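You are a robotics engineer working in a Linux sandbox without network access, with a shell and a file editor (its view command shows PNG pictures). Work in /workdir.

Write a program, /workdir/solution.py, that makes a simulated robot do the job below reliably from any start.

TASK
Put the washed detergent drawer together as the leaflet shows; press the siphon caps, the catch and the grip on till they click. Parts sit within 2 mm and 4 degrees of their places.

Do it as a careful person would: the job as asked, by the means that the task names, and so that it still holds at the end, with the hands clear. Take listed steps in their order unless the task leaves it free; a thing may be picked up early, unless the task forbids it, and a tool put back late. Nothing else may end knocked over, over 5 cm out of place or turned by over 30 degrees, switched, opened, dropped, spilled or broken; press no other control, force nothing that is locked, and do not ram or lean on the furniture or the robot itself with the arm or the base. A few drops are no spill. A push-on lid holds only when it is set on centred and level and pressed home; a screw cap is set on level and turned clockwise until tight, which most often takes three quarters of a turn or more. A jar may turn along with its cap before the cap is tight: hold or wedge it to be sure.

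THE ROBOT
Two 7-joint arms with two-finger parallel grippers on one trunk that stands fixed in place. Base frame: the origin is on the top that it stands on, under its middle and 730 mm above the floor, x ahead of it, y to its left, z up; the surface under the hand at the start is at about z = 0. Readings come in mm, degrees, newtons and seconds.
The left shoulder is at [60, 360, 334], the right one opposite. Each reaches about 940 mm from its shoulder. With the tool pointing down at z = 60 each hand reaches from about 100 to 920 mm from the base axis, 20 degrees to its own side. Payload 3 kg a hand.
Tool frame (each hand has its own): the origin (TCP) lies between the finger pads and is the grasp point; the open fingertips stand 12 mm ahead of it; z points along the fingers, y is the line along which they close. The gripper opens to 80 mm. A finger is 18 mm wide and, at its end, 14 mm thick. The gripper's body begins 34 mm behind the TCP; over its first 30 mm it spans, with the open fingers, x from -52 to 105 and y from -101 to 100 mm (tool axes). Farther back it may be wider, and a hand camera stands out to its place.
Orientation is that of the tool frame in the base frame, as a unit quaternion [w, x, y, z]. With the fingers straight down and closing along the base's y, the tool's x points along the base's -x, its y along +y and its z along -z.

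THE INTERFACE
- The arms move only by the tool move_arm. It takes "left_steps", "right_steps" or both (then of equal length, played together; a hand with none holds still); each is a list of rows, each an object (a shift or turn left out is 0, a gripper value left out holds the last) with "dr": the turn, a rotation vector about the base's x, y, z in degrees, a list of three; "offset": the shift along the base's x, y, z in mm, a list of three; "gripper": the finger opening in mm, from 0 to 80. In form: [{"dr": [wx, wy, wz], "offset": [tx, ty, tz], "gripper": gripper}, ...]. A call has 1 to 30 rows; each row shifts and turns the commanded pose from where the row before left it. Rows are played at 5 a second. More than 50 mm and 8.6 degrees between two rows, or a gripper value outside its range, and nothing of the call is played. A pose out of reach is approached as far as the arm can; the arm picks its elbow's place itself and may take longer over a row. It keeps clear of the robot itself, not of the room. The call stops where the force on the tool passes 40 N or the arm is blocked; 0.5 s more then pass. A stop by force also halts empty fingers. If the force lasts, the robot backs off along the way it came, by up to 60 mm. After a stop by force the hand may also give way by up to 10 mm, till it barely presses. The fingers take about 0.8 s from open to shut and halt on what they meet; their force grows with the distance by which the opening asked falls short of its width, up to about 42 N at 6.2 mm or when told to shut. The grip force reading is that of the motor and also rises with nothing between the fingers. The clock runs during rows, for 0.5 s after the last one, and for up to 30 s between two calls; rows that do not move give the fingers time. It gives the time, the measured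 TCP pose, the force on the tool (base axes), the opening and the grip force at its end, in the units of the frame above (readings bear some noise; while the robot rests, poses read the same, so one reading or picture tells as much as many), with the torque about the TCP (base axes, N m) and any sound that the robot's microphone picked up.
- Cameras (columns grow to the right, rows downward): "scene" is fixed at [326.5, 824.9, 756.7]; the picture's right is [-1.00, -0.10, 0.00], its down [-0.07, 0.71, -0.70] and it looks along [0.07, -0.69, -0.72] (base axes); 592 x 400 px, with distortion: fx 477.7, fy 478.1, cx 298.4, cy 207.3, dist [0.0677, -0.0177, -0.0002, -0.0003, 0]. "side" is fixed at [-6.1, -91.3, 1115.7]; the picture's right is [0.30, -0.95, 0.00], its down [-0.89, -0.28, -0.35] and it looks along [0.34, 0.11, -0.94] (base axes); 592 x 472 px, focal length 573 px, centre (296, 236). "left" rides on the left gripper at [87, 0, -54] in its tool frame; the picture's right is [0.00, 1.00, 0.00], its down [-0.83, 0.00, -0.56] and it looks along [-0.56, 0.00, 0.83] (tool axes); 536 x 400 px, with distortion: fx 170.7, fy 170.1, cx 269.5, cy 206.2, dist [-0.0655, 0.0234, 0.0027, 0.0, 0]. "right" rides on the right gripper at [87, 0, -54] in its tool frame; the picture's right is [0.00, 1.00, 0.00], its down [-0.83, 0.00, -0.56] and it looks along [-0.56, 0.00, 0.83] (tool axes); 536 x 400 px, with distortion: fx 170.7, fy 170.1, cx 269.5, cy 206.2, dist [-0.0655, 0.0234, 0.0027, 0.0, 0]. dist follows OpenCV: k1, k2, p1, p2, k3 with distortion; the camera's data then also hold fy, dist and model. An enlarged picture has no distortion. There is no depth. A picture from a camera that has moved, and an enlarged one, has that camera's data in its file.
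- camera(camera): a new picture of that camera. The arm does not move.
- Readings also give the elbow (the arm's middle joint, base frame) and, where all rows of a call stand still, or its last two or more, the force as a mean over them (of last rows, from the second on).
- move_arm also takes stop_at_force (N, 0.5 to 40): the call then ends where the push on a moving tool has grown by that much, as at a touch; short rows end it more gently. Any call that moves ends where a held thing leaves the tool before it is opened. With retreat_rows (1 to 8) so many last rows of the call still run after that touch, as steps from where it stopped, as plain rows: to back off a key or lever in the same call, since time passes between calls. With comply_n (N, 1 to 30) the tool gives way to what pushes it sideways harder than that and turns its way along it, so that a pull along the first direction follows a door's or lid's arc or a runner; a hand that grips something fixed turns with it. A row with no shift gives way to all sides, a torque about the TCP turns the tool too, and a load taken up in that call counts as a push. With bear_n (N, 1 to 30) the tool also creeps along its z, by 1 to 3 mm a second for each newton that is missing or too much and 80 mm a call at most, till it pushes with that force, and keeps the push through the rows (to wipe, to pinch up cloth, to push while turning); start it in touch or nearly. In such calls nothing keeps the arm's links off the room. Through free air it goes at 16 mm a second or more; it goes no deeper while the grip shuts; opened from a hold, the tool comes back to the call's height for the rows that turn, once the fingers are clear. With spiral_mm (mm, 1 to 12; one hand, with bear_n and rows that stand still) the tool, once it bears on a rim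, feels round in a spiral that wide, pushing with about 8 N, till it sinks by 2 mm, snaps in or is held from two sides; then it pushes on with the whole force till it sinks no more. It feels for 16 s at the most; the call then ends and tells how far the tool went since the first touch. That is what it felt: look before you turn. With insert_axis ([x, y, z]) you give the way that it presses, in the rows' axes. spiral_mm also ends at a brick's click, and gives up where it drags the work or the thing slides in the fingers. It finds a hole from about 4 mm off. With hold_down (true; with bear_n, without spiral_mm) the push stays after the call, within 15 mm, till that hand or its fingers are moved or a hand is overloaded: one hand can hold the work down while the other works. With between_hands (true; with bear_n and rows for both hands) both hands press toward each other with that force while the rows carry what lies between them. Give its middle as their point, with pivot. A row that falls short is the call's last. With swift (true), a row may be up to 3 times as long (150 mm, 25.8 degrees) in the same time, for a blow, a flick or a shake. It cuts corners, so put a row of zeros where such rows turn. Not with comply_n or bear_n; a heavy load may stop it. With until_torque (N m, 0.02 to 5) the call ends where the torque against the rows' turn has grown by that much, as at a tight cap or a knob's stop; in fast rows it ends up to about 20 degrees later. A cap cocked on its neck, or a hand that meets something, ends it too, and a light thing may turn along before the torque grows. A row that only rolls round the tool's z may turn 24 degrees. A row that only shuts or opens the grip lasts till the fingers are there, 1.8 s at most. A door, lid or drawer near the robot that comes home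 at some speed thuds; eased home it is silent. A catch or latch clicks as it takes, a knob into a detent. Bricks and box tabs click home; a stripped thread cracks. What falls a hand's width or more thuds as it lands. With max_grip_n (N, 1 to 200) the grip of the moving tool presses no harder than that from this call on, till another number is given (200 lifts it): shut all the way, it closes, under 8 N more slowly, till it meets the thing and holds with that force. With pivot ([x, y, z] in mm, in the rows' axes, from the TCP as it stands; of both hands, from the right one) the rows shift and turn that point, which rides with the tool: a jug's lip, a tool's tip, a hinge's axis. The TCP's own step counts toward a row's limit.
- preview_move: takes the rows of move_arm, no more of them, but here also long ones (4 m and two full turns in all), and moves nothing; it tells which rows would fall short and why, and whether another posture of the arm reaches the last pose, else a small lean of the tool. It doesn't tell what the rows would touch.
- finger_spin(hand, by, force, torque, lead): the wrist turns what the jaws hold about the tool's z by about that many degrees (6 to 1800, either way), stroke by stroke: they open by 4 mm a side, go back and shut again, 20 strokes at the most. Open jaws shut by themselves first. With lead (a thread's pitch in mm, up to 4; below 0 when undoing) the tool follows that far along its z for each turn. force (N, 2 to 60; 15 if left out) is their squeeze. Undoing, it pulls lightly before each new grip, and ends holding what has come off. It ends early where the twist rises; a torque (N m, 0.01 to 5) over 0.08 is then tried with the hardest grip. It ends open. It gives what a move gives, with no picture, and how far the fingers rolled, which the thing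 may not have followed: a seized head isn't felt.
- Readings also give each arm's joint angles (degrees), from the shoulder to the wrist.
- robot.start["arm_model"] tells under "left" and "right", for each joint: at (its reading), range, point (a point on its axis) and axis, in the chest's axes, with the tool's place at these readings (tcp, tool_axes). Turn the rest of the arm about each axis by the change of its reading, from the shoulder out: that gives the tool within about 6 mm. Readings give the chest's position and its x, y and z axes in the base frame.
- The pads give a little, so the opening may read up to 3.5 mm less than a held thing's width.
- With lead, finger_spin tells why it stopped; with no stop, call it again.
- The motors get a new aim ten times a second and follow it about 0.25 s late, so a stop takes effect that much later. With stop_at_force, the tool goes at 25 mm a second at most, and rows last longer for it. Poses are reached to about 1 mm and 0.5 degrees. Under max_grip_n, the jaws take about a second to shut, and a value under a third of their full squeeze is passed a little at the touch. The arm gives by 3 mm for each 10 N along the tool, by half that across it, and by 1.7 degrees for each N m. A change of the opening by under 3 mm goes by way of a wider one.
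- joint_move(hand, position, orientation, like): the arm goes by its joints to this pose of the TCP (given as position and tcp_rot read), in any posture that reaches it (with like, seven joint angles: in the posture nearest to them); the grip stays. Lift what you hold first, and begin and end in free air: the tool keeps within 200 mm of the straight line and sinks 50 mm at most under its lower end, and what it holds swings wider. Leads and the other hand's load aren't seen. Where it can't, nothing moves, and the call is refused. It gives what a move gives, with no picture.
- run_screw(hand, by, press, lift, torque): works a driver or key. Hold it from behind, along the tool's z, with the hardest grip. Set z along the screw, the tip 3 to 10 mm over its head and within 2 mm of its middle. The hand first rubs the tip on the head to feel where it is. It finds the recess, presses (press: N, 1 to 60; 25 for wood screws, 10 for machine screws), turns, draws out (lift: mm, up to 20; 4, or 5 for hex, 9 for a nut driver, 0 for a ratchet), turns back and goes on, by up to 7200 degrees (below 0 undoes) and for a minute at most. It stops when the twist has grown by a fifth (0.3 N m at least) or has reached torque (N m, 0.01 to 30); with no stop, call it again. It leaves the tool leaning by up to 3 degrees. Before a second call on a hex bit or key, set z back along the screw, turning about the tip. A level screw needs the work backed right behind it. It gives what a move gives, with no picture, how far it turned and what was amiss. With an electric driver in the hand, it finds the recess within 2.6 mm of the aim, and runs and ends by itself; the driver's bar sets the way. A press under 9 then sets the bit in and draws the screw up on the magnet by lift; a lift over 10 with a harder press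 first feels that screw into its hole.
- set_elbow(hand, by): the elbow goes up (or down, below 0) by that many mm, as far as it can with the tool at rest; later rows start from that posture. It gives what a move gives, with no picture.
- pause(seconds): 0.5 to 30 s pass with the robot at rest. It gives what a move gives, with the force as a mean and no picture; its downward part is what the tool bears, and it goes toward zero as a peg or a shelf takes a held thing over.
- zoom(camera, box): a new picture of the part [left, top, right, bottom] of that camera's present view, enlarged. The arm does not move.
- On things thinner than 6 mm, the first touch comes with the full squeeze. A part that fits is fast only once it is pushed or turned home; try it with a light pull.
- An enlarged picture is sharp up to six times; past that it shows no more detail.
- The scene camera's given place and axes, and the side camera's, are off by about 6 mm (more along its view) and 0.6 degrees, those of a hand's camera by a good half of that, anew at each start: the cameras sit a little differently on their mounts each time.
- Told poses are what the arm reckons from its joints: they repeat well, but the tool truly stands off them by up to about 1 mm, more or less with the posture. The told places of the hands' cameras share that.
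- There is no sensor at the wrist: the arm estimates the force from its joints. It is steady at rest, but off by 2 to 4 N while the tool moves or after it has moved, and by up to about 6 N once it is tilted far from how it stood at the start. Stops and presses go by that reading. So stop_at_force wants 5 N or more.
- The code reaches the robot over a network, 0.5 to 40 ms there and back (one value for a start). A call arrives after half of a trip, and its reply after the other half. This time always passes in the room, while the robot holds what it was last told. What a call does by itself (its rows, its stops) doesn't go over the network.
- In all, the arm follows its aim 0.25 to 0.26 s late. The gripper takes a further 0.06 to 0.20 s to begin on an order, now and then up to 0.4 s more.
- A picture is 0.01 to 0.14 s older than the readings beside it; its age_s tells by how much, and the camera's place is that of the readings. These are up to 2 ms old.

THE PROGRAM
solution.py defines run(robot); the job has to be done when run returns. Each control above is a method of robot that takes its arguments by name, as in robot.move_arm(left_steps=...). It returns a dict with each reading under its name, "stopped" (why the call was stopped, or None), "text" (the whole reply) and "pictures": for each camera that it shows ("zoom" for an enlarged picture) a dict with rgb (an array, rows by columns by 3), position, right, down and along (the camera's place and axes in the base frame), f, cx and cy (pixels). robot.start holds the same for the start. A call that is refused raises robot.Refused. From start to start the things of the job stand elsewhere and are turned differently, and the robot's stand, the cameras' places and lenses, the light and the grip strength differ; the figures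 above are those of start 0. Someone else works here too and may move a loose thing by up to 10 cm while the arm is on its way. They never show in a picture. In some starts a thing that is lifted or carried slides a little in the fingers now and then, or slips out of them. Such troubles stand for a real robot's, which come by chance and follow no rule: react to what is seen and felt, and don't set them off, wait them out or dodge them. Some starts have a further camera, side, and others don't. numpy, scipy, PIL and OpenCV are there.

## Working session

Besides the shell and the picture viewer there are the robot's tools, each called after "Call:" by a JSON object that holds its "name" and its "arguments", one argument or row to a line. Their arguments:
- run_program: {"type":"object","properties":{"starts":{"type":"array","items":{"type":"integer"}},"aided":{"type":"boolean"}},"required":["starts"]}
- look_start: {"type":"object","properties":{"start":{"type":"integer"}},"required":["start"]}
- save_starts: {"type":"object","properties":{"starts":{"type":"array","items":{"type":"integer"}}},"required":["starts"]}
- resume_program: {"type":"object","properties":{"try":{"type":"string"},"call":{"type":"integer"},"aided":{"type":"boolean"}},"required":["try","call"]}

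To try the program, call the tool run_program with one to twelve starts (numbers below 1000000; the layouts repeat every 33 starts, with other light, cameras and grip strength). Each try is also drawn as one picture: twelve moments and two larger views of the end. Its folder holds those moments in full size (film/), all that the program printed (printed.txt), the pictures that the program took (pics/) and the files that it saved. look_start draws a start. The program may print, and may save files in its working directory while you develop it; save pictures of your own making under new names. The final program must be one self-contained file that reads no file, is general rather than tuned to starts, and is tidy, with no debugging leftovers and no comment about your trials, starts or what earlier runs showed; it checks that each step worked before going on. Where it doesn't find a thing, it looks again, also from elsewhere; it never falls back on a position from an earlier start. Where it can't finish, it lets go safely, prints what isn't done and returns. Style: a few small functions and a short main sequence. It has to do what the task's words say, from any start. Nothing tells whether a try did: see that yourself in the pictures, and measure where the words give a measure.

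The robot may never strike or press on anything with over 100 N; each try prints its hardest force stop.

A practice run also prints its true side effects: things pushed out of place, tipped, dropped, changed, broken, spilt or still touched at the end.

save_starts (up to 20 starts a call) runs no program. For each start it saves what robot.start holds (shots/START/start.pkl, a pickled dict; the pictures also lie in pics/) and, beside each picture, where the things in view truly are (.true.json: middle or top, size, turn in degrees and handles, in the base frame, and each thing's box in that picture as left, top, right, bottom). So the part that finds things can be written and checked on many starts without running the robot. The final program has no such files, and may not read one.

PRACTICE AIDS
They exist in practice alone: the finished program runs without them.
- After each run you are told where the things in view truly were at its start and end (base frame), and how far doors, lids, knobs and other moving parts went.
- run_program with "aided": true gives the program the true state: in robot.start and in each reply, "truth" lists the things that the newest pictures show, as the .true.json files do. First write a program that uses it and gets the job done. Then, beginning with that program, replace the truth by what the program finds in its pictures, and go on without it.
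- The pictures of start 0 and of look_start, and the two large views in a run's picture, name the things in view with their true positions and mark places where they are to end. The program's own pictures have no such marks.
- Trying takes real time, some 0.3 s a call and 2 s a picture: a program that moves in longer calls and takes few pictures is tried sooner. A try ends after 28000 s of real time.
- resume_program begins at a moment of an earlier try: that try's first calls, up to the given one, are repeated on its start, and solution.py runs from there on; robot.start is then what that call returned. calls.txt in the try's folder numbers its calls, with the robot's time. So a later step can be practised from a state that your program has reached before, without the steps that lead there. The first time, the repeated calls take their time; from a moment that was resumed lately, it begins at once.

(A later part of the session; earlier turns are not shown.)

```bash
cd /workdir; cat src/a_geometry.py src/b_parts.py src/c_arm.py
```

```text
"""Puts the detergent drawer together. Lengths are in mm, angles in degrees, poses are 4 x 4 matrices."""
from contextlib import contextmanager, suppress
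from dataclasses import dataclass, field, replace
from functools import cache, cached_property, partial
from itertools import chain, islice, product
from operator import itemgetter

import cv2
import numpy as np
from numpy.linalg import inv, norm
from scipy.ndimage import gaussian_filter1d, maximum_filter1d
from scipy.optimize import least_squares
from scipy.sparse.csgraph import dijkstra
from scipy.spatial import ConvexHull
from scipy.spatial.transform import Rotation

X, Y, Z = range(3)
ALONG, ACROSS, UP = np.eye(3)
SIDES = (-1, 1)
COST = itemgetter(0)


class Failed(Exception):
    """A step did not work."""


class NoWay(Failed):
    """The arm has no clear way to where it should go."""


class Blocked(Failed):
    """The arm met something where nothing was known to be."""


# ---------------------------------------------------------------- geometry

def turn(axis, angle):
    """Turn about a coordinate axis; the angle may be an array."""
    a = np.radians(angle)
    pose = np.tile(np.eye(4), np.shape(a) + (1, 1))
    i, j = (axis + 1) % 3, (axis + 2) % 3
    pose[..., i, i] = pose[..., j, j] = np.cos(a)
    pose[..., j, i], pose[..., i, j] = np.sin(a), -np.sin(a)
    return pose


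def shift(x=0, y=0, z=0):
    pose = np.eye(4)
    pose[:3, 3] = x, y, z
    return pose


def carry(pose, points):
    return np.asarray(points) @ pose[:3, :3].T + pose[:3, 3]


def dot(a, b):
    return (a * b).sum(-1, keepdims=True)


def unit(vectors):
    return vectors / (norm(vectors, axis=-1, keepdims=True) + 1e-12)


def nudged(pose, step):
    """The pose shifted by step[:3] and turned about its own origin by the rotation vector step[3:]."""
    out = shift(*step[:3]) @ pose
    out[:3, :3] = Rotation.from_rotvec(step[3:], degrees=True).as_matrix() @ pose[:3, :3]
    return out


def step_between(a, b):
    """The step that nudges pose a into pose b."""
    spin = Rotation.from_matrix(b[..., :3, :3] @ a[..., :3, :3].swapaxes(-1, -2)).as_rotvec(degrees=True)
    return np.concatenate([b[..., :3, 3] - a[..., :3, 3], spin], -1)


def tilt_of(pose):
    """How far the pose's z axis leans from straight up."""
    return np.degrees(np.arccos(pose[..., Z, Z].clip(-1, 1)))


def block(xs, ys, zs, margin=0):
    """A box with a rounded margin, for clearance checks: middle, half sizes, margin and axes."""
    spans = np.array([xs, ys, zs], float)
    return [*spans.mean(1), *np.ptp(spans, axis=1) / 2, margin, *np.eye(3).flat]


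def ball(x, y, z, radius):
    return block((x, x), (y, y), (z, z), radius)


def grown(blocks, by):
    return blocks + by * np.isin(range(16), (3, 4, 5))


def placed(pose, blocks):
    """Blocks at one pose or at many."""
    blocks, spin = np.asarray(blocks, float), pose[..., :3, :3].swapaxes(-1, -2)
    out = np.empty(pose.shape[:-2] + blocks.shape)
    out[..., :3] = blocks[:, :3] @ spin + pose[..., None, :3, 3]
    out[..., 3:7] = blocks[:, 3:7]
    out[..., 7:] = (blocks[:, 7:].reshape(-1, 3) @ spin).reshape(out[..., 7:].shape)
    return out


def axes_of(blocks):
    return blocks[..., 7:].reshape(blocks.shape[:-1] + (3, 3))


def gap(movers, others, enough=30):
    """For each set of placed blocks in movers, its distance from the others (separating axes), up to enough."""
    def extent(blocks, margin):
        half = (abs(axes_of(blocks)) * blocks[..., 3:6, None]).sum(-2) + blocks[..., 6:7] + margin
        return blocks[..., :3] - half, blocks[..., :3] + half

    def outward(blocks, points):
        local = np.einsum('nij,nj->ni', axes_of(blocks), points - blocks[:, :3])
        return (local - local.clip(-blocks[:, 3:6], blocks[:, 3:6]))[:, None] @ axes_of(blocks)

    others = others if others.ndim == 3 else others[None]
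    (low, high), (their_low, their_high) = extent(movers, enough), extent(others, 0)
    i, j = np.nonzero(((low.min(0)[:, None] < their_high.max(0)) & (high.max(0)[:, None] > their_low.min(0))).all(-1))
    n, pair = np.nonzero(((low[:, i] < their_high[:, j]) & (high[:, i] > their_low[:, j])).all(-1))
    a, b = movers[n, i[pair]], others[n % len(others), j[pair]]
    crossed = np.cross(axes_of(a)[:, :, None], axes_of(b)[:, None]).reshape(-1, 9, 3)
    ways = np.concatenate([axes_of(a), axes_of(b), crossed, outward(a, b[:, :3]), outward(b, a[:, :3])], 1) + 1e-9
    ways /= norm(ways, axis=2, keepdims=True)
    apart = abs(ways @ (a - b)[:, :3, None])
    for c in (a, b):
        apart -= abs(ways @ axes_of(c).swapaxes(1, 2)) @ c[:, 3:6, None] + c[:, 6, None, None]
    out = np.full(len(movers), float(enough))
    np.minimum.at(out, n, apart[..., 0].max(1, initial=-np.inf))
    return out


def screened(points, eye, blocks):
    """Which points the placed blocks hide from the eye."""
    round_ = blocks[:, 3:6].sum(1) == 0
    balls, boxes, rays = blocks[round_], blocks[~round_], points - eye
    along = (rays @ (balls[:, :3] - eye).T / (rays ** 2).sum(1)[:, None]).clip(0, 1)
    by_ball = norm(eye + along[..., None] * rays[:, None] - balls[:, :3], axis=2) < balls[:, 6]
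    start = np.einsum('bij,bj->bi', axes_of(boxes), eye - boxes[:, :3])
    slope = (rays @ axes_of(boxes).reshape(-1, 3).T).reshape(len(rays), len(boxes), 3) + 1e-9
    middle, half = -start / slope, boxes[:, 3:6] / abs(slope)
    enter, leave = (middle - half).max(2), (middle + half).min(2)
    return by_ball.any(1) | ((enter > 0) & (enter < np.minimum(leave, 0.999))).any(1)


def box(xs, ys, zs):
    return np.array(list(product(xs, ys, zs)), float)


def rod(x, y, radius, zs, top_radius=None):
    angles = np.radians(np.arange(0, 360, 15))
    return np.array([[x + r * np.cos(a), y + r * np.sin(a), z]
                     for z, r in zip(zs, (radius, top_radius or radius)) for a in angles])


def tapered(top, bottom, height):
    """A block with these half sizes at its top and at its bottom."""
    return np.vstack([box((-x, x), (-y, y), (z,)) for (x, y), z in ((top, height), (bottom, 0))])


def guides(x, ys, zs):
    """The two pointed ribs of a slot."""
    profile = [(-1.8, zs[0]), (1.8, zs[0]), (-1.8, zs[1] - 4), (1.8, zs[1] - 4), (-0.3, zs[1]), (0.3, zs[1])]
    return [np.array([[x + 4.2 * side + u, y, z] for y in ys for u, z in profile]) for side in SIDES]


class Shape:
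    """A union of convex solids, each given by its corners, with their edges rounded by a radius."""

    def __init__(self, *solids, radius=0, blocks=None):
        self.solids, self.radius, self.corners = solids, radius, np.vstack(solids)
        self.bounds = box(*zip(self.corners.min(0), self.corners.max(0)))
        self.middle, self.size = self.bounds.mean(0), np.ptp(self.bounds, axis=0)
        self.blocks = np.array(blocks or [block(*zip(s.min(0), s.max(0))) for s in solids])
        self.planes, marks, spacing = [], [], np.clip(self.size.max() / 60, 1, 3)
        for solid in solids:
            hull = ConvexHull(solid)
            self.planes.append(np.unique(hull.equations.round(6), axis=0))
            for i, k in np.argwhere(hull.neighbors > np.arange(len(hull.neighbors))[:, None]):
                faces = hull.equations[[i, hull.neighbors[i, k]], :3]
                if faces[0] @ faces[1] < 0.9999:
                    a, b = solid[np.delete(hull.simplices[i], k)]
                    count = max(1, int(norm(b - a) / spacing))
                    marks += [[a + (b - a) * (t + 0.5) / count, (b - a) / norm(b - a), *faces] for t in range(count)]
        self.marks = np.array(marks)

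    @cached_property
    def undersides(self):
        """The directions that face down when the shape stands, and wherever it may come to rest after a fall."""
        centre = np.average([s.mean(0) for s in self.solids], 0, [ConvexHull(s).volume for s in self.solids])
        faces = np.unique(ConvexHull(self.corners).equations.round(6), axis=0)[:, :3]
        others = unit(np.random.default_rng(0).normal(size=(4000, 3)))
        on_face, on_other = (((self.corners - centre) @ ways.T).max(0) for ways in (faces, others))
        return np.vstack([-UP, faces[on_face < np.where(faces @ others.T > 0.9, on_other, np.inf).min(1)]])

    def laid(self, pose, height=0):
        """The pose tipped about the shape's middle into the nearest rest, and set on a level at this height."""
        downs = self.undersides @ pose[:3, :3].T
        tip = Rotation.align_vectors([-UP], [downs[downs[:, Z].argmin()]])[0].as_rotvec(degrees=True)
        return self.lowered(nudged(pose @ shift(*self.middle), [0, 0, 0, *tip]) @ shift(*-self.middle), height)

    def lowered(self, pose, height=0):
        return shift(z=height - carry(pose, self.corners)[:, Z].min()) @ pose

    @cached_property
    def lookalikes(self):
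        """The distinct quarter turns about the middle that leave the overall size about the same."""
        found = {}
        for angles in product((0, 90, 180, 270), repeat=3):
            pose = turn(X, angles[X]) @ turn(Y, angles[Y]) @ turn(Z, angles[Z])
            if np.allclose(abs(carry(pose, self.size)), self.size, 0.4):
                corners = frozenset(map(tuple, carry(pose, self.corners - self.middle).round(3)))
                found.setdefault(corners, shift(*self.middle) @ pose @ shift(*-self.middle))
        return list(found.values())

    def probes(self, random, count=80):
        """Points inside the shape, and points just around it."""
        volumes = np.array([ConvexHull(solid).volume for solid in self.solids])
        solids = [self.solids[i] for i in random.choice(len(volumes), count, p=volumes / volumes.sum())]
        inside = np.array([random.dirichlet([2 / len(solid)] * len(solid)) @ solid for solid in solids])
        around = random.permuted(np.column_stack([random.choice(SIDES, (count, 2)), random.uniform(-1, 1, count)]), axis=1)
        return inside, self.middle + around * (self.size / 2 + 6)

    def covers(self, points, eye, beyond=False):
        """Which points the shape hides from the eye; with beyond, also those that it lies behind."""
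        out = np.zeros(len(points), bool)
        for planes in self.planes:
            slope = (points - eye) @ planes[:, :3].T + 1e-9
            t = -(planes[:, :3] @ eye + planes[:, 3] + 0.02) / slope
            out |= np.where(slope < 0, t, 0).max(1) < np.where(slope > 0, t, 9).min(1).clip(None, 9 if beyond else 1)
        return out

    def edges(self, eye):
        """Points on the edges that show from the eye, and the edges' directions there."""
        points, ways, first, second = self.marks.swapaxes(0, 1)
        a, b, bend = dot(eye - points, first) > 0, dot(eye - points, second) > 0, dot(first, second)
        shown = ((a != b) | (a & (bend < 0.9)))[:, 0]
        shown[shown] = ~self.covers(points[shown], eye)
        across, between = np.cross(ways, points - eye), first + second
        outward = unit(np.where(a != b, across * dot(across, between), between))
        return (points + self.radius * (outward - between / (1 + bend)))[shown], ways[shown]


# ---------------------------------------------------------------- the things of the job

@dataclass(eq=False)
class Thing:
    """Each shape stands on z = 0 and is turned as it sits in the drawer, whose x runs from front to rear."""
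    name: str
    colour: str
    shape: Shape
    seat: np.ndarray = None                           # its place in the drawer body
    pinches: list = field(default_factory=list)     # where it can be held
    alike: tuple = (0,)                             # turns about z that leave it the same
    clicks: bool = False

    @property
    def plate(self):
        return self.shape.size[Y] < 15

    @property
    def stands(self):
        return self.shape.size[Y] > 5


def pinches(xs, ys, zs, closing, width, backs=(0, 7), shaky=0):
    """Places to hold a thing: point, closing direction, width, how far the TCP stays back, and how unsure it is."""
    return [(point, closing, width, back, shaky) for point in box(xs, ys, zs) for back in backs]


def body_shape():
    solids = [box((-117, 117), (-67, 67), (0, 4)), box((-123.3, -121), (-77.9, 77.9), (0, 55)),
              box((120, 152), (-19.7, 19.7), (0, 29.4)),
              np.vstack([box((132.1, 141.9), (-4.9, 4.9), (29.4, 38.5)), box((133, 141), (-4, 4), (40,))])]
    solids += guides(0, (61.2, 67), (4, 51)) + guides(50, (-67, -61.2), (4, 51))
    for s in SIDES:
        solids += [box((-120, 120), (67.1 * s, 70 * s), (0, 55)), box((117.1 * s, 120 * s), (-67, 67), (0, 55)),
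                   box((-113.5, 113.5), (70 * s, 73.3 * s), (26, 31.7)), box((98 * s, 104 * s), (63, 67), (4, 51)),
                   rod(60 * s, 37, 9.7, (4, 7.2)), rod(60 * s, 37, 5.5, (7.2, 38.2)),
                   rod(60 * s, 37, 5.5, (38.2, 40.2), 3.6)]
        solids += [rib[:, [Y, X, Z]] for rib in guides(3, (111.2 * s, 117 * s), (4, 51))]
    return Shape(*solids)


def panel_shape():
    solids = [np.vstack([box((-11, 1.6), (-83, 83), (0, 71.8)), box((-10, 1.2), (-84, 84), (0, 73))]),
              box((2, 11), (-84, 84), (54.5, 73))]
    for s in SIDES:
        solids += [box((2, 11), (78.6 * s, 84 * s), (0, 54.5)), box((6.5, 11), (72.4 * s, 78.6 * s), (2, 54.5)),
                   rod(-0.8, 35 * s, 3, (73, 80))]
    return Shape(*solids)


def siphon_cap(colour, x):
    shape = Shape(rod(0, 0, 9.5, (0, 36)), rod(0, 0, 12, (36, 40)), radius=0.4)
    holds = pinches([0], [0], (27, 19), ALONG, 19) + pinches([0], [0], [38], ALONG, 24, [4], 6)
    return Thing(colour + ' siphon cap', colour, shape, shift(x, 37, 7), holds, tuple(range(0, 360, 30)), clicks=True)


BODY = Thing('drawer body', 'white', body_shape(), None,
             pinches((-80, -30, 25, 80), (-68.5, 68.5), [50], ACROSS, 4) + pinches([118.5], [-35], [50], ALONG, 4))
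LEAFLET = Thing('leaflet', 'white', Shape(
    carry(turn(X, -30), box((-210, 210), (-1, 1), (0, 305))), box((-210, 210), (3, 192), (0, 2)),
    blocks=[*placed(turn(X, -30), [block((-210, 210), (-1, 45), (0, 305))]), block((-210, 210), (100, 192), (0, 170))]))
RACK = Thing('rack', 'wood', Shape(box((-82, 82), (-110, 110), (0, 6)), *[
    box((x + 2.8 * s, x + 11.8 * s), (y * t - 6, y * t + 6), (6, 20))
    for x, y in ((-60, 14), (0, 14), (60, 85)) for s in SIDES for t in SIDES]))
LONG = Thing('long divider', 'grey',
             Shape(tapered((116.6, 2), (115.1, 2), 51), *guides(0, (2, 7), (0, 47)), *guides(50, (-7, -2), (0, 47)),
                   radius=0.2),
             shift(0, 3, 4), pinches((-100, -75, -48, -22, 25, 75, 100), [0], [42], ACROSS, 4)
             + pinches((-100, -75, -50, -25, 25, 75, 100), [0], [25.5], UP, 51, (6, 9)))
SHORT = Thing('short divider', 'yellow', Shape(tapered((30.6, 2), (29.1, 2), 47), radius=0.4),
              shift(0, 36, 4) @ turn(Z, 90),
              pinches([0], [0], [40], ACROSS, 4) + pinches([0], [0], (6, 15, 24), ALONG, 59.5, [9.6]), (0, 180))
GATE = Thing('liquid gate', 'teal',
             Shape(tapered((33.6, 2), (32, 2), 44), box((-14, 14), (-2, 2), (44, 62)), radius=0.5),
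             shift(50, -33, 4) @ turn(Z, 90),
             pinches([0], [0], [54], ACROSS, 4) + pinches([0], [0], [56], ALONG, 28, [7], 2)
             + pinches([0], [0], (9, 20, 31), ALONG, 65.5, [9.6]), (0, 180))
COVER = Thing('filling cover', 'pale',
              Shape(tapered((116.6, 30.6), (115.1, 29.1), 4), box((-21.7, 21.7), (-3.7, 3.7), (4, 22)),
                    rod(-60, 0, 19.1, (4, 4.05)), rod(60, 0, 19.1, (4, 4.05))),
              shift(0, 36, 51), pinches([0], [0], [18], ACROSS, 8) + pinches([95], [0], [2], ACROSS, 61), (0, 180))
CATCH = Thing('release catch', 'red',
              Shape(np.vstack([box((-11, 11), (-13, 13), (0, 16)), box((-11,), (-13, 13), (29.7,))]), radius=0.6),
              shift(137, 0, 30), pinches([0], [0], [16], ACROSS, 26) + pinches([0], [0], [14], ALONG, 22), clicks=True)
PANEL = Thing('front panel', 'white', panel_shape(),
              shift(-126, 0, 2), pinches([0], (-60, -20, 0, 20, 60), [68], ALONG, 22)
              + pinches([-4], (-60, 60), [36.5], UP, 73))
GRIP = Thing('pull grip', 'black',
             Shape(box((-18.5, 18.5), (-55, 55), (10, 16)), box((-3.5, 18.5), (-55, 55), (0, 10)), radius=2.5),
             shift(-134.3, 0, 75), pinches([0], (-46, -25, 0, 25, 46), [15.5], ALONG, 37)
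             + pinches([0], (-46, 46), [8], UP, 16), clicks=True)
BLUE_CAP, GREEN_CAP = siphon_cap('blue', -60), siphon_cap('green', 60)
STEPS = [LONG, SHORT, GATE, BLUE_CAP, GREEN_CAP, COVER, CATCH, PANEL, GRIP]


# ---------------------------------------------------------------- the arms' kinematics and outline

LINKS = [(Z, (0, 0, 0)), (Y, (0, 0, 0)), (Z, (0, 0, 0)), (Y, (82.5, 0, 316)),
         (Z, (-82.5, 0, 384)), (Y, (0, 0, 0)), (Z, (-88, 0, 207))]
LINK_BALLS = [
    [ball(0, -25, -75, 58), ball(0, -62, 0, 66)],
    [ball(0, 62, 0, 66), ball(0, 25, 75, 58), ball(0, 0, 140, 58), ball(0, 0, 195, 56)],
    [ball(10, 5, 245, 55), ball(50, 30, 285, 54), ball(82.5, 55, 316, 57)],
    [ball(0, -55, 0, 57), ball(-45, -28, 42, 54), ball(-82.5, 0, 100, 56)],
    [ball(0, 0, -228, 56), ball(0, 32, -170, 44), ball(0, 62, -115, 36), ball(0, 72, -60, 40), ball(0, 75, 0, 54)],
    [ball(0, -5, 0, 52), ball(-88, 0, -36, 47), ball(-88, 0, 20, 48), ball(-88, 0, 75, 47)]]
FOOT = [block((-140, 20), (-78, 78), (-334, -322), 14), ball(0, 0, -300, 76), ball(-70, 0, -295, 80),
        ball(-10, 0, -245, 70), ball(0, 0, -195, 58), ball(0, 0, -150, 58), ball(0, 0, -115, 58)]
KEEP_OUT = [block((-140, 4), (-3, 3), (-334, -206), 92)]      # the robot keeps its hands this far from an arm's foot
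MAST = [ball(0, 0, 22, 54), block((-100, 72), (-26, 26), (40, 98))] + [
    ball(-0.2 * h, 0, 98 + h, 24) for h in range(15, 700, 30)]
EASY_POSTURE = np.array([0, -10, 0, 135, 0, 55, -30])
DOWN = turn(Y, 180)


@cache
def finger_blocks(opening):
    half = opening / 2
    return [block((-width, width), (side * (half + inner), side * (half + outer)), zs)
            for width, inner, outer, zs in ((9, 0, 14, (-6, 10.5)), (10, 6, 21, (-18, -6)), (10.5, 4, 27, (-34, -18)))
            for side in SIDES]


PALM = [block((-20, 20), (-101, 101), (-60, -37), 3), block((-31, 31), (-103, 103), (-130, -55), 3),
        block((-52, -20), (-20, 20), (-85, -42), 3), block((72, 105), (-14, 14), (-78, -42), 3),
        block((30, 90), (-7, 7), (-105, -72), 3)]


def link_poses(shoulder, joints):
    """The poses of the seven links for each row of joint angles; the last is the tool's."""
    pose, poses = shoulder, []
    for (axis, offset), angle in zip(LINKS, np.asarray(joints, float).T):
        pose = pose @ shift(*offset) @ turn(axis, angle)
        poses.append(pose)
    return poses


def postures(shoulder, limits, tool):
    """Joint angles within the limits that give the tool this pose, with the last joint sampled."""
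    last, wrist_side, shoulder_side = np.array(list(product(np.arange(*limits[6], 4), SIDES, SIDES))).T
    wrist = inv(shoulder) @ tool @ turn(Z, -last) @ inv(shift(*LINKS[6][1]))
    back = inv(wrist)[:, :3, 3]
    upper, fore = np.array(LINKS[3][1]), np.array(LINKS[4][1])
    with np.errstate(invalid='ignore'):
        bend = np.arccos(((back ** 2).sum(1) - upper @ upper - fore @ fore) / (2 * norm(upper) * norm(fore)))
        elbow = np.degrees(bend + np.arctan2(upper[X], upper[Z]) - np.arctan2(fore[X], fore[Z]))
        plain = -(turn(Y, -elbow)[:, :3, :3] @ upper + fore)
        roll = 90 + wrist_side * np.degrees(np.arccos(-back[:, Y] / plain[:, X]))
    pitch = np.degrees(np.arctan2(plain[:, X] * np.cos(np.radians(roll)), plain[:, Z])
                       - np.arctan2(back[:, X], back[:, Z]))
    rest = wrist @ turn(Y, -pitch) @ turn(Z, -roll) @ turn(Y, -elbow)
    first = np.degrees([np.arctan2(shoulder_side * rest[:, Y, Z], shoulder_side * rest[:, X, Z]),
                        shoulder_side * np.arccos(rest[:, Z, Z].clip(-1, 1)),
                        np.arctan2(shoulder_side * rest[:, Z, Y], -shoulder_side * rest[:, Z, X])])
    joints = np.column_stack([(np.column_stack([*first, elbow, roll, pitch]) + 180) % 360 - 180, last])
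    return joints[slack(limits, joints) >= 0]


def slack(limits, joints):
    return np.minimum(joints - limits[:, 0], limits[:, 1] - joints).min(-1)


def follow(shoulder, joints, tool):
    """The postures that these turn into when the tool goes to a pose nearby."""
    for _ in range(4):
        links = link_poses(shoulder, joints)
        axes = np.stack([link[:, :3, axis] for link, (axis, _) in zip(links, LINKS)], 1)
        levers = np.stack([(links[-1] - link)[:, :3, 3] for link in links], 1)
        effect = np.concatenate([np.radians(np.cross(axes, levers)), axes], 2)
        error = step_between(links[-1], tool)[..., None]
        joints = joints + (effect @ np.linalg.solve(effect.swapaxes(1, 2) @ effect + 1e-3 * np.eye(6), error))[..., 0]
    return joints
```

```bash
cd /workdir; cat src/d_motion.py src/g_planning.py
```

```text
# ---------------------------------------------------------------- moving the arms

@dataclass(eq=False)
class Grasp:
    thing: Thing
    pose: np.ndarray        # of the thing in the tool frame
    width: float
    unsteadiness: float
    slack: float = 16       # how much wider than the thing the fingers open to take it
    tries: int = 0          # at putting the thing in

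    def opening(self, slack_=None):
        return min(80, self.width + (slack_ or self.slack))


class Bench:
    """The robot, and where everything is believed to be."""

    def __init__(self, robot):
        self.robot, self.readings = robot, dict(robot.start)
        self.arms = [Arm(self, 'left'), Arm(self, 'right')]
        self.area = np.array([(-100, -490), (720, 490)])        # the part of the table known to be free of walls
        self.poses, self.fitted, self.views, self.clicks = {}, [], [], 0
        self.random = np.random.default_rng(0)
        self.rough = set()                                      # the things that were only seen from afar

    def call(self, control, **arguments):
        reply = getattr(self.robot, control)(**arguments)
        self.readings.update(reply)
        self.clicks += 'snap' in reply['text'].partition('heard:')[2].partition('\n')[0]
        return reply

    def note(self, thing, pose):
        """Records where a thing is; what is fitted to the drawer body goes along with it."""
        for part in self.fitted if thing is BODY else []:
            self.poses[part] = pose @ inv(self.poses[BODY]) @ self.poses[part]
        self.poses[thing] = pose

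    @contextmanager
    def supposing(self):
        """Lets the poses be changed for a while, to think a move through."""
        poses = dict(self.poses)
        try:
            yield
        finally:
            self.poses = poses

    def free_arms(self):
        return [arm for arm in self.arms if not arm.load]

    def corners(self, thing):
        return carry(self.poses[thing], thing.shape.bounds)

    def things(self, *but):
        blocks = [placed(pose, grown(thing.shape.blocks, 4 * (thing in self.rough)))
                  for thing, pose in self.poses.items() if thing not in but]
        return np.vstack(blocks or [np.zeros((0, 16))])

    def screens(self, thing, pose):
        """What would hide parts of a thing at this pose."""
        with self.supposing():
            self.note(thing, pose)
            return self.things(thing)

    def surroundings(self, *but):
        """All that stands on the table, with the robot at rest."""
        return np.vstack([self.obstacles(*but)[1:], *[arm.neighbours() for arm in self.arms]])

    def obstacles(self, *but):
        """The things, the table and its two walls; till the leaflet is found, all room that it might take up."""
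        (far, left), wide = self.area[1], (-1500, 1500)
        room = [block(wide, wide, (-100, 0)), block((far, 1500), wide, wide), block(wide, (left, 1500), wide)]
        if LEAFLET not in self.poses:
            room.append(block((80, 1500), wide, (0, 275)))
        return np.vstack([placed(np.eye(4), room), self.things(*but)])


def shortest_path(lengths, passable):
    """The way from node 0 to node 1 of a graph whose links are only tested when they are needed."""
    passable = cache(passable)
    for _ in range(250):
        towards, path = dijkstra(lengths, indices=1, return_predecessors=True)[1], [0]
        while towards[path[-1]] >= 0:
            a, b = path[-1], towards[path[-1]]
            if not passable(a, b):
                lengths[a, b] = lengths[b, a] = np.inf
                lengths[[a, b]] += 40       # other links of these nodes are likely to be blocked too
                break
            path.append(b)
        if path[-1] == 1:
            return path[1:]


class Arm:
    REST = np.array([0, -40, 0, 105, 0, 115, 0.])

    def __init__(self, bench, name):
        self.bench, self.name = bench, name
        model = bench.readings['arm_model'][name]
        self.signs = np.where(np.arange(7) % 2, 1, np.sign(model['axis'][0][Z]))
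        self.limits = np.sort(np.array(model['range']) * self.signs[:, None])
        self.shoulder = shift(*np.add(bench.readings['chest position'], model['point'][0]))
        self.first_picture = bench.readings['pictures'][name]
        self.bias = np.zeros(3)                     # from the told tool position to that of the latest picture
        self.told_mount = inv(self.tool) @ camera_pose(self.first_picture)
        self.mount = self.told_mount
        self.load = None                            # the grasp of what it holds
        self.mishaps = []                           # the tool poses at which something went wrong

    def read(self, what):
        return np.array(self.bench.readings[f'{self.name}_{what}'])

    @property
    def other(self):
        return next(arm for arm in self.bench.arms if arm is not self)

    @property
    def held(self):
        return self.load and self.load.thing

    @property
    def joints(self):
        return self.read('joint angles') * self.signs

    @property
    def opening(self):
        return float(self.read('grip_width'))

    @property
    def tool(self):
        pose = shift(*self.read('position') + self.bias)
        pose[:3, :3] = Rotation.from_quat(np.roll(self.read('tcp_rot'), -1)).as_matrix()
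        return pose

    @property
    def camera(self):
        return self.tool @ self.mount

    def tool_at(self, joints):
        return link_poses(self.shoulder, joints)[-1]

    def hand(self, tools, opening=None):
        """The blocks of the hand at these poses: empty with the given opening, or else as it is now."""
        blocks = [placed(tools, PALM + finger_blocks(self.opening if opening is None else opening))]
        if self.load and opening is None:
            blocks.append(placed(tools @ self.load.pose, self.load.thing.shape.blocks))
        return np.concatenate(blocks, -2)

    def outline(self, joints):
        links = link_poses(self.shoulder, joints)
        return np.vstack([placed(self.shoulder, FOOT), *map(placed, links, LINK_BALLS + [PALM + finger_blocks(self.opening)])])

    def neighbours(self):
        """The mast, and the other arm where it rests."""
        return np.vstack([placed(np.eye(4), MAST), self.other.outline(self.REST)])

    def clearance(self, joints, obstacles, opening=None):
        """For each posture, the arm's distance from the obstacles and from the robot itself."""
        links = link_poses(self.shoulder, joints)
        limbs = [*map(placed, links, LINK_BALLS), self.hand(links[-1], opening)]
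        foot = placed(np.tile(self.shoulder, (len(joints), 1, 1)), FOOT)
        own = gap(np.concatenate(limbs[4:], 1), np.concatenate([foot, limbs[0], limbs[1][:, :2]], 1))
        kept_out = gap(placed(links[-1], PALM), np.vstack([placed(arm.shoulder, KEEP_OUT) for arm in self.bench.arms]))
        limbs = np.concatenate(limbs[2:], 1)
        return gap(limbs, obstacles), np.min([own, kept_out, gap(limbs, self.neighbours())], 0)

    def strain(self, joints):
        """How awkward each posture is, and how far from the present one."""
        return (norm((joints - EASY_POSTURE) * [0.5, 0.3, 1, 0.3, 1, 0.3, 0.2], axis=-1) / 100
                + norm(joints - self.joints, axis=-1) / 300 + 5 / (1 + slack(self.limits, joints).clip(0)))

    def reach(self, stroke, obstacles, opening=None):
        """The cost and posture at the stroke's first pose from which the tool best goes through the others."""
        joints = postures(self.shoulder, self.limits, stroke[-1])
        cost = np.full(len(joints), 6. * sum(norm(step_between(np.array(stroke), pose), axis=1).min() < 10 for pose in self.mishaps))
        for tool in reversed(stroke):
            if not len(joints):
                break
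            joints = follow(self.shoulder, joints, tool)
            free, own = self.clearance(joints, obstacles, opening)
            missed = abs(self.tool_at(joints) - tool).max((1, 2))
            good = (free > 0.5) & (own > 5) & (slack(self.limits, joints) > 2) & (missed < 0.5)
            joints, cost = joints[good], np.maximum(cost, self.strain(joints) + (30 - own) ** 2 / 100)[good]
        return (cost.min(), joints[cost.argmin()]) if len(joints) else (np.inf, None)

    def waypoints(self, ends):
        """Postures worth trying between two others: about the straight way, above it, and close to its ends."""
        random = self.bench.random
        vias = ends[0] + random.uniform(-0.1, 1.1, (80, 1)).clip(0, 1) * (ends[1] - ends[0])
        detours = (self.REST - vias) * random.uniform(0, 1, vias.shape) ** np.resize((3, 0.5), 7) + random.normal(0, 20, vias.shape)
        line, near = np.tile(np.linspace(*ends, 7), (3, 1)), np.tile(ends, (16, 1))
        shifts = np.vstack([np.outer(np.repeat((30, 60, 100), 7), UP), random.uniform((-70, -70, 0), 70, (32, 3))])
        bases = np.vstack([line, near])
        shifted = follow(self.shoulder, bases, np.array([shift(*step) for step in shifts]) @ self.tool_at(bases))
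        return np.vstack([vias + random.uniform(0, 1, (80, 1)) * detours, shifted]).clip(*(self.limits + (6, -6)).T)

    def route(self, goal):
        """Postures that lead to the goal by clear straight moves of the joints; the margin shrinks toward the ends."""
        obstacles = np.vstack([self.bench.obstacles(self.held), self.other.outline(self.other.joints)])
        ends = np.array([self.joints, goal])
        at_ends = np.array(self.clearance(ends, obstacles))[..., None]

        def clear(joints):
            need = at_ends - 2 + margin ** 2 / 1000 * norm(joints - ends[:, None], axis=2)
            return (np.array(self.clearance(joints, obstacles)) > need.min(1).clip(None, margin)).all(0)

        def passable(a, b):
            return clear(np.linspace(nodes[a], nodes[b], int(norm(nodes[a] - nodes[b]) / 3) + 13)).all()

        for margin in (20, 20, 14, 14, 10, 10, 6, 6, 6):
            vias = self.waypoints(ends)
            nodes = np.vstack([ends, vias[clear(vias)]])
            heights = self.tool_at(nodes)[:, Z, 3] * bool(self.load)
            lengths = norm(nodes[:, None] - nodes, axis=2) + abs(heights[:, None] - heights) / 4 + 40
            if path := shortest_path(lengths, passable):
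                return nodes[path]
        raise NoWay(f'the {self.name} arm has no clear way')

    def call(self, control, **arguments):
        """Makes a move, and notices if the load is lost on the way."""
        reply = self.bench.call(control, **arguments)
        if thing := self.held:
            self.bench.note(thing, self.tool @ self.load.pose)
            if reply['stopped'] and 'stop_at_force' not in arguments:
                self.bench.call('pause', seconds=0.5)
            if self.opening < 1:
                self.load = None
                self.bench.note(thing, thing.shape.lowered(self.bench.poses[thing]))
                self.open(80)
                raise Failed(f'the {thing.name} slipped out of the fingers')
        return reply

    def swing(self, joints, halvings=3):
        """Turns the joints straight to a posture, in shorter stages if need be."""
        tool = self.tool_at(joints)
        try:
            reply = self.call('joint_move', hand=self.name, position=tool[:3, 3].tolist(),
                              orientation=np.roll(Rotation.from_matrix(tool[:3, :3]).as_quat(), 1).tolist(),
                              like=(joints * self.signs).tolist())
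        except self.bench.robot.Refused:
            if halvings:
                for stage in ((self.joints + joints) / 2, joints):
                    self.swing(stage, halvings - 1)
                return
            reply = self.slide(tool)
        self.check(reply, tool, 12)

    def check(self, reply, goal, tolerance):
        """Makes sure that a move got to its goal."""
        if norm((self.tool - goal)[:3, 3]) > tolerance:
            if reply['stopped']:
                raise Blocked(f'the {self.name} arm met something')
            raise NoWay(f'the {self.name} arm fell short')

    @contextmanager
    def attempt(self, tool):
        """Remembers the tool pose if what is tried there fails, so that another is chosen next time."""
        try:
            yield
        except (NoWay, Blocked):
            self.mishaps.append(tool)
            raise

    def go(self, goal):
        """Moves through free air into a posture."""
        if abs(goal - self.joints).max() < 1:
            return
        if goal is not self.REST and not self.other.load:
            self.other.go(self.REST)
        with self.attempt(self.tool_at(goal)):
            for via in self.route(goal):
                for joints in np.linspace(self.joints, via, 2 + int(norm(via - self.joints) / 90))[1:]:
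                    self.swing(joints)

    def rows(self, goal, pace):
        step = step_between(self.tool, goal)
        count = int(np.clip(np.ceil(max(norm(step[:3]) / pace, norm(step[3:]) / min(8, pace / 2))), 1, 28))
        return [{'offset': (step[:3] / count).tolist(), 'dr': (step[3:] / count).tolist()}] * count

    def play(self, rows, **options):
        return self.call('move_arm', **{self.name + '_steps': rows}, **options)

    def slide(self, goal, pace=20, **options):
        """Moves the tool straight to a pose."""
        return self.play(self.rows(goal, pace), **options)

    def open(self, width):
        return self.play([{'gripper': float(np.clip(width, 0, 80))}])

    def picture(self, points=None):
        """A view from the hand's camera, enlarged to the given points if there are any."""
        if points is None:
            picture = self.bench.robot.camera(camera=self.name)['pictures'][self.name]
        else:
            size = np.array(self.first_picture['rgb'].shape[1::-1])
            rays = carry(inv(self.camera), points)
            pixels = cv2.projectPoints((rays / rays[:, 2:].clip(1)).clip(-2, 2), np.zeros(3), np.zeros(3),
                                       lens_of(self.first_picture), np.array(self.first_picture.get('dist', [0.] * 5)))[0][:, 0]
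            low = (pixels.min(0) - 12).clip(0, size - 30)
            high = (pixels.max(0) + 12).clip(low + 30, size)
            picture = self.bench.robot.zoom(camera=self.name, box=[int(v) for v in (*low, *high)])['pictures']['zoom']
        view = View(self, picture)
        self.bias = view.tool[:3, 3] - self.read('position')
        return view

    def viewpoints(self, points, used=()):
        """Costs and postures from which the camera sees a box aslant, and not as the used views do; best first."""
        axes = unit(points[[1, 2, 4]] - points[0])
        middle, obstacles, found = points.mean(0), self.bench.obstacles(), []
        if self.other.load:
            obstacles = np.vstack([obstacles, self.other.outline(self.other.joints)])
        near = max(190, 1.5 * norm(points - middle, axis=1).max())
        screens = np.vstack([obstacles, placed(self.shoulder, FOOT), self.neighbours()])
        screens = screens[(abs(screens[:, :3] - middle) > np.ptp(points, axis=0) / 2).any(1)]
        for yaw, (far, lean) in product(range(0, 360, 24), ((1, -10), (1.1, 5), (1.3, -25), (1.5, -10), (1.3, 20), (2, 0))):
            tool = turn(Z, yaw) @ DOWN @ turn(Y, lean)
            camera = tool @ self.mount
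            eye = middle - near * far * camera[:3, Z]
            hidden = screened((points + middle) / 2, eye, screens).mean()
            stale = sum(max(0, camera[:3, Z] @ view.camera[:3, Z] - 0.5) for view in used)
            joints = postures(self.shoulder, self.limits, shift(*eye - camera[:3, 3]) @ tool)[::3]
            edge_on = max(0, 0.35 - abs(axes @ camera[:3, Z]).min())
            found += zip(self.strain(joints) + 2 * far + 6 * (hidden + stale + edge_on), joints)
        found.sort(key=COST)
        for first in range(0, len(found), 50):
            batch = found[first:first + 50]
            free = np.minimum(*self.clearance(np.array([joints for _, joints in batch]), obstacles))
            yield from (option for option, distance in zip(batch, free) if distance > 25)


# ---------------------------------------------------------------- planning the moves

TIGHT_SLACK, RELEASE_SLACK, WIDE_SLACK, HOVER = 6, 10, 26, 60
NO_PLAN = (np.inf, None)


def cheapest(plans, enough):
    """The cheapest of the first few plans that can be carried out. A plan is a cost and what to do."""
    return min(islice((plan for plan in plans if plan[0] < np.inf), enough), key=COST, default=NO_PLAN)


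@cache
def grasps(thing):
    """All the ways to hold a thing."""
    found = {}
    for (point, closing, width, back, shaky), flip, lean in product(thing.pinches, (0, 180), range(0, 360, 15)):
        tool, approach = shift(*point), ACROSS if closing @ UP else -UP
        tool[:3, :3] = np.column_stack([np.cross(closing, approach), closing, approach])
        tool = tool @ turn(Z, flip) @ turn(Y, lean) @ shift(z=-back)
        if gap(placed(tool[None], PALM + finger_blocks(width + 3)), placed(np.eye(4), thing.shape.blocks)) > 0.3:
            unsteadiness = norm((point - thing.shape.middle)[:2]) / 40 + back / 7 + shaky
            for pose in inv(turn(Z, thing.alike) @ tool):
                found.setdefault(tuple(pose.round(3).ravel()), Grasp(thing, pose, width, unsteadiness))
    return list(found.values())


def handy(bench, options, pose, slack_=None):
    """The grasps that leave the hand room with their thing at this pose, each with its awkwardness, best first."""
    if not options:
        return []
    tools = pose @ inv([grasp.pose for grasp in options])
    hands = np.array([placed(tool, PALM + finger_blocks(grasp.opening(slack_))) for tool, grasp in zip(tools, options)])
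    obstacles = bench.obstacles(options[0].thing)
    free = gap(hands, obstacles[1:], 12)
    costs = (180 - tilt_of(tools)) / 10 + (12 - free) ** 2 / 40 + [grasp.unsteadiness for grasp in options]
    return [(costs[i], options[i]) for i in np.argsort(costs) if free[i] > 1 and gap(hands[i:i + 1], obstacles[:1]) > 0.5]


def lift_height(bench, thing, pose):
    """How far the thing has to rise from a pose to be clear of what is around it."""
    heights = np.arange(0, 90, 2)
    lifted = placed(np.array([shift(z=height) @ pose for height in heights]), thing.shape.blocks)
    return heights[gap(lifted, bench.obstacles(thing, LEAFLET)) < 6].max(initial=0) + 2


def reach_to_pick(arm, grasp, pose):
    tool = pose @ inv(grasp.pose)
    stroke = [tool @ shift(z=-HOVER), tool @ shift(z=-HOVER / 2), shift(z=30) @ tool, tool]
    return arm.reach(stroke, arm.bench.obstacles(grasp.thing), grasp.opening())


def reach_to_put(arm, grasp, pose):
    bench, thing = arm.bench, grasp.thing
    room = handy(bench, [grasp], pose, RELEASE_SLACK)
    if not room or room_along(bench, thing, pose[None], BODY, *bench.fitted) < 3:
        return NO_PLAN
    tool, height = pose @ inv(grasp.pose), lift_height(bench, thing, pose) + 25
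    cost, joints = arm.reach([shift(z=height) @ tool, shift(z=height / 2) @ tool, tool], bench.obstacles(thing),
                             grasp.opening(RELEASE_SLACK))
    return cost + room[0][0], joints


def via_seat(arm, grasp):
    """Plans to put a held thing into its seat."""
    def plan(seat):
        cost, joints = reach_to_put(arm, grasp, arm.bench.poses[BODY] @ seat)
        return cost, partial(insert, arm, joints, seat)
    return cheapest(map(plan, grasp.thing.seat @ turn(Z, grasp.thing.alike)), 6) if grasp.tries < 3 else NO_PLAN


def seating_grasps(bench, thing, limit=np.inf):
    """The arms and grasps with which the thing can be put into its seat, at a cost under the limit."""
    seat = bench.poses[BODY] @ thing.seat
    options = product(handy(bench, grasps(thing), seat, RELEASE_SLACK), bench.arms)
    return ((arm, grasp) for (_, grasp), arm in options if reach_to_put(arm, grasp, seat)[0] < limit)


def free_spots(bench, thing):
    """A few places on the table with much room around them, best first."""
    places, spots = grid([(200, -500), (650, 500)], 0, 25).reshape(-1, 3), []
    room = gap(placed(np.eye(4), [ball(*place, 0) for place in places])[:, None], bench.surroundings(thing), 170)
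    for place in places[np.argsort(norm(places - (400, 0, 0), axis=1) / 5 - room)]:
        if len(spots) < 6 and all(norm(place - other) > 100 for other in spots):
            spots.append(place)
    return spots


def via_table(bench, thing, for_seat=True, tilt=20):
    """A planner to set a held thing down, as near upright as the hand allows, where it can be taken for its seat."""
    takers = list(islice(seating_grasps(bench, thing), 10))

    def convenient(pose):
        return not for_seat or any(handy(bench, [grasp], pose, WIDE_SLACK) and reach_to_pick(arm, grasp, pose)[0] < 6
                                   for arm, grasp in takers)

    poses = [shift(*place) @ turn(Z, yaw) for place in free_spots(bench, thing) for yaw in range(0, 360, 45)]
    roomy = room_along(bench, thing, np.array(poses)) > 20
    poses = list(islice((pose for pose, fits in zip(poses, roomy) if fits and convenient(pose)), 16))

    def plans(arm, grasp):
        tips = [inv(grasp.pose) @ turn(Y, angle) @ grasp.pose for angle in sorted(range(-175, 180, 5), key=abs)]
        tips = (thing.shape.lowered(tip) for tip in tips if tilt_of(tip) < tilt)
        tip = next((tip for tip in tips if handy(bench, [grasp], poses[0] @ tip, RELEASE_SLACK)), None) if poses else None
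        for pose in poses if tip is not None else []:
            cost, joints = reach_to_put(arm, grasp, pose @ tip)
            yield cost + tilt_of(tip) / 2, partial(set_down, arm, joints, pose @ tip)
    return lambda arm, grasp: cheapest(plans(arm, grasp), 3)


def via_other_hand(bench, thing):
    """A planner to pass a held thing to the other hand, in a grasp that suits its seat."""
    takers = list(seating_grasps(bench, thing))
    places = [shift(*(place + (400, 0, 0)) / 2 + height * UP) for place in free_spots(bench, thing)[:2] for height in (180, 260)]
    spins = np.tile(np.eye(4), (3000, 1, 1))
    spins[:, :3, :3] = Rotation.random(len(spins), 0).as_matrix()
    wrist = [ball(0, 0, -132, 47), ball(0, 0, -187, 48)]

    def meetings(arm, given, taken):
        inward = unit(-arm.shoulder[:3, 3] * (0, 1, 1))
        poses = spins @ shift(*-thing.shape.middle)
        ease = (poses @ inv(given.pose))[:, :3, Z] @ inward + (poses @ inv(taken.pose))[:, :3, Z] @ (inward * (1, -1, 1))
        for place, pose in product(places, poses[np.argsort(-ease)[:20:4]]):
            tool, other = place @ pose @ inv(given.pose), place @ pose @ inv(taken.pose)
            cost, joints = arm.reach([tool, tool @ shift(z=-HOVER)], bench.obstacles(thing), given.opening(RELEASE_SLACK))
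            if cost < np.inf and gap(placed(place @ pose[None], thing.shape.blocks), bench.obstacles(thing)) > 25:
                more, theirs = arm.other.reach([other @ shift(z=-HOVER), other],
                                               np.vstack([bench.obstacles(thing), arm.outline(joints)]), taken.opening())
                yield cost + more + taken.unsteadiness, partial(hand_over, arm, joints, taken, theirs)

    def plans(arm, given):
        hand = placed(inv(given.pose), wrist + PALM + finger_blocks(given.opening(RELEASE_SLACK)))
        for taker, taken in takers:
            if taker is not arm and gap(placed(inv(taken.pose)[None], wrist + PALM + finger_blocks(taken.opening())), hand) > 12:
                yield cheapest(meetings(arm, given, taken), 3)
    return lambda arm, grasp: cheapest(plans(arm, grasp), 2)


def within_reach(bench, thing, limit=np.inf):
    pose = bench.poses[thing]
    options = product(handy(bench, grasps(thing), pose), bench.arms)
    return any(cost < limit and cost + reach_to_pick(arm, grasp, pose)[0] < limit for (cost, grasp), arm in options)


def room_along(bench, thing, path, *but):
    """How much room a thing has around it at each of these poses on the table."""
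    return gap(placed(path, thing.shape.blocks), bench.surroundings(thing, *but))


def via_sweep(bench, thing):
    """A planner to use a held part as a rake, for a thing that lies where no hand gets at it."""
    pose, corners, sweeps = bench.poses[thing], bench.corners(thing), []
    for far, yaw in [] if within_reach(bench, thing) else product((100, 60), range(0, 360, 15)):
        frame = shift(*corners.mean(0)[:2]) @ turn(Z, yaw)
        path = np.array([shift(*frame[:3, X] * distance) for distance in range(0, far + 1, 10)])
        with bench.supposing():
            bench.note(thing, path[-1] @ pose)
            if room_along(bench, thing, path[1:] @ pose).min() > 3 and within_reach(bench, thing, 9):
                sweeps.append((frame @ shift(carry(inv(frame), corners)[:, X].min() - 6), path))

    def plans(arm, grasp):
        for (behind, path), spin, side in product(sweeps, turn(Z, (0, 90, 180, 270)), SIDES):
            front, half, _ = carry(spin, grasp.thing.shape.bounds).max(0)
            start = behind @ shift(-front, side * (half - 12), 2) @ spin
            if half > front and grasp.tries < 2 and room_along(bench, grasp.thing, path @ start, thing).min() > 8:
                cost, joints = reach_to_put(arm, grasp, start)
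                yield cost, partial(sweep, arm, joints, start, path[-1], thing)
    return lambda arm, grasp: cheapest(plans(arm, grasp), 6)


def planners(bench, thing):
    """The ways on for a thing once it is held, plainest first."""
    yield via_seat
    if thing.stands:
        yield via_table(bench, thing)
    yield via_other_hand(bench, thing)
    if thing.stands:
        yield via_table(bench, thing, tilt=120)


def anywhere(bench, thing):
    """The ways to set a held thing down wherever there is room."""
    return (via_table(bench, thing, for_seat=False, tilt=tilt) for tilt in (20 if thing.stands else 0, 181))


def plan_pick(bench, thing, onward, tight=False):
    """Plans to pick a thing up so that one of the onward planners can go on with it."""
    pose = bench.poses[thing]
    options = [replace(grasp, slack=TIGHT_SLACK) if tight else grasp for grasp in grasps(thing)]
    options = list(product(handy(bench, options, pose), bench.arms))
    reach = cache(lambda arm, grasp: reach_to_pick(arm, grasp, pose))
    for planner in onward if any(reach(arm, grasp)[0] < np.inf for (_, grasp), arm in options) else []:
        plans = ((cost + reach(arm, grasp)[0] + planner(arm, grasp)[0], partial(pick, arm, reach(arm, grasp)[1], grasp))
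                 for (cost, grasp), arm in options if reach(arm, grasp)[0] < np.inf)
        if action := cheapest(plans, 24 if planner is via_seat else 6)[1]:
            return action


def plan_clearing(bench, thing):
    """Plans to pick up another part that stands in the way of this one."""
    loose = [(norm((bench.poses[part] - bench.poses[thing])[:2, 3]), part) for part in STEPS if part not in bench.fitted + [thing]]
    for other in (part for distance, part in sorted(loose, key=COST) if distance < 300):
        with bench.supposing():
            del bench.poses[other]
            helps = plan_pick(bench, thing, planners(bench, thing))
        if helps:
            locate(bench, other)
            if action := plan_pick(bench, other, islice(anywhere(bench, other), 1)):
                return action


def plan_raking(bench, thing):
    """Plans to pick up a long part with which this one can be swept into reach."""
    rakes, planner = [part for part in (COVER, PANEL, GRIP) if part not in bench.fitted + [thing]], via_sweep(bench, thing)
    for rake in (part for part in rakes if plan_pick(bench, part, [planner])):
        locate(bench, rake)
        return plan_pick(bench, rake, [planner])


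def plan_drag(bench, suits):
    """Plans the least shift of the drawer body after which the test suits holds."""
    pose, middle = bench.poses[BODY], shift(*BODY.shape.middle)
    steps = {(*(turn(Z, way)[:2, X] * far).round(), 0, 0, 0, spin)
             for way, far, spin in product(range(0, 360, 30), (0, 20, 40), (0, -12, 12, -24, 24))}
    for step in sorted(steps, key=norm):
        path = np.array([nudged(pose @ middle, np.multiply(step, share)) @ inv(middle) for share in np.linspace(0, 1, 5)])
        room = room_along(bench, BODY, path, *bench.fitted).clip(None, 6)
        with bench.supposing():
            bench.note(BODY, path[-1])
            if room.min() < room[0] or not suits():
                continue

        def plan(arm, grasp):
            first, last = path[[0, -1]] @ inv(grasp.pose)
            cost, joints = arm.reach([shift(z=HOVER) @ first, first, shift(z=HOVER) @ last, last],
                                     bench.obstacles(BODY, *bench.fitted), 20)
            return cost + grasp.unsteadiness, partial(drag_body, arm, joints, grasp, last @ inv(first))

        fitted = bench.things(*set(bench.poses) - {BODY, *bench.fitted})
        upright = [grasp for _, grasp in handy(bench, grasps(BODY), pose) if tilt_of(grasp.pose) > 160
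                   and gap(placed(pose @ inv(grasp.pose)[None], PALM + finger_blocks(20)), fitted) > 2]
        if action := cheapest((plan(arm, grasp) for grasp in upright for arm in bench.arms), 12)[1]:
            return action


def can_seat(bench, things, limit=np.inf):
    return all(any(seating_grasps(bench, thing, limit)) for thing in things)
```

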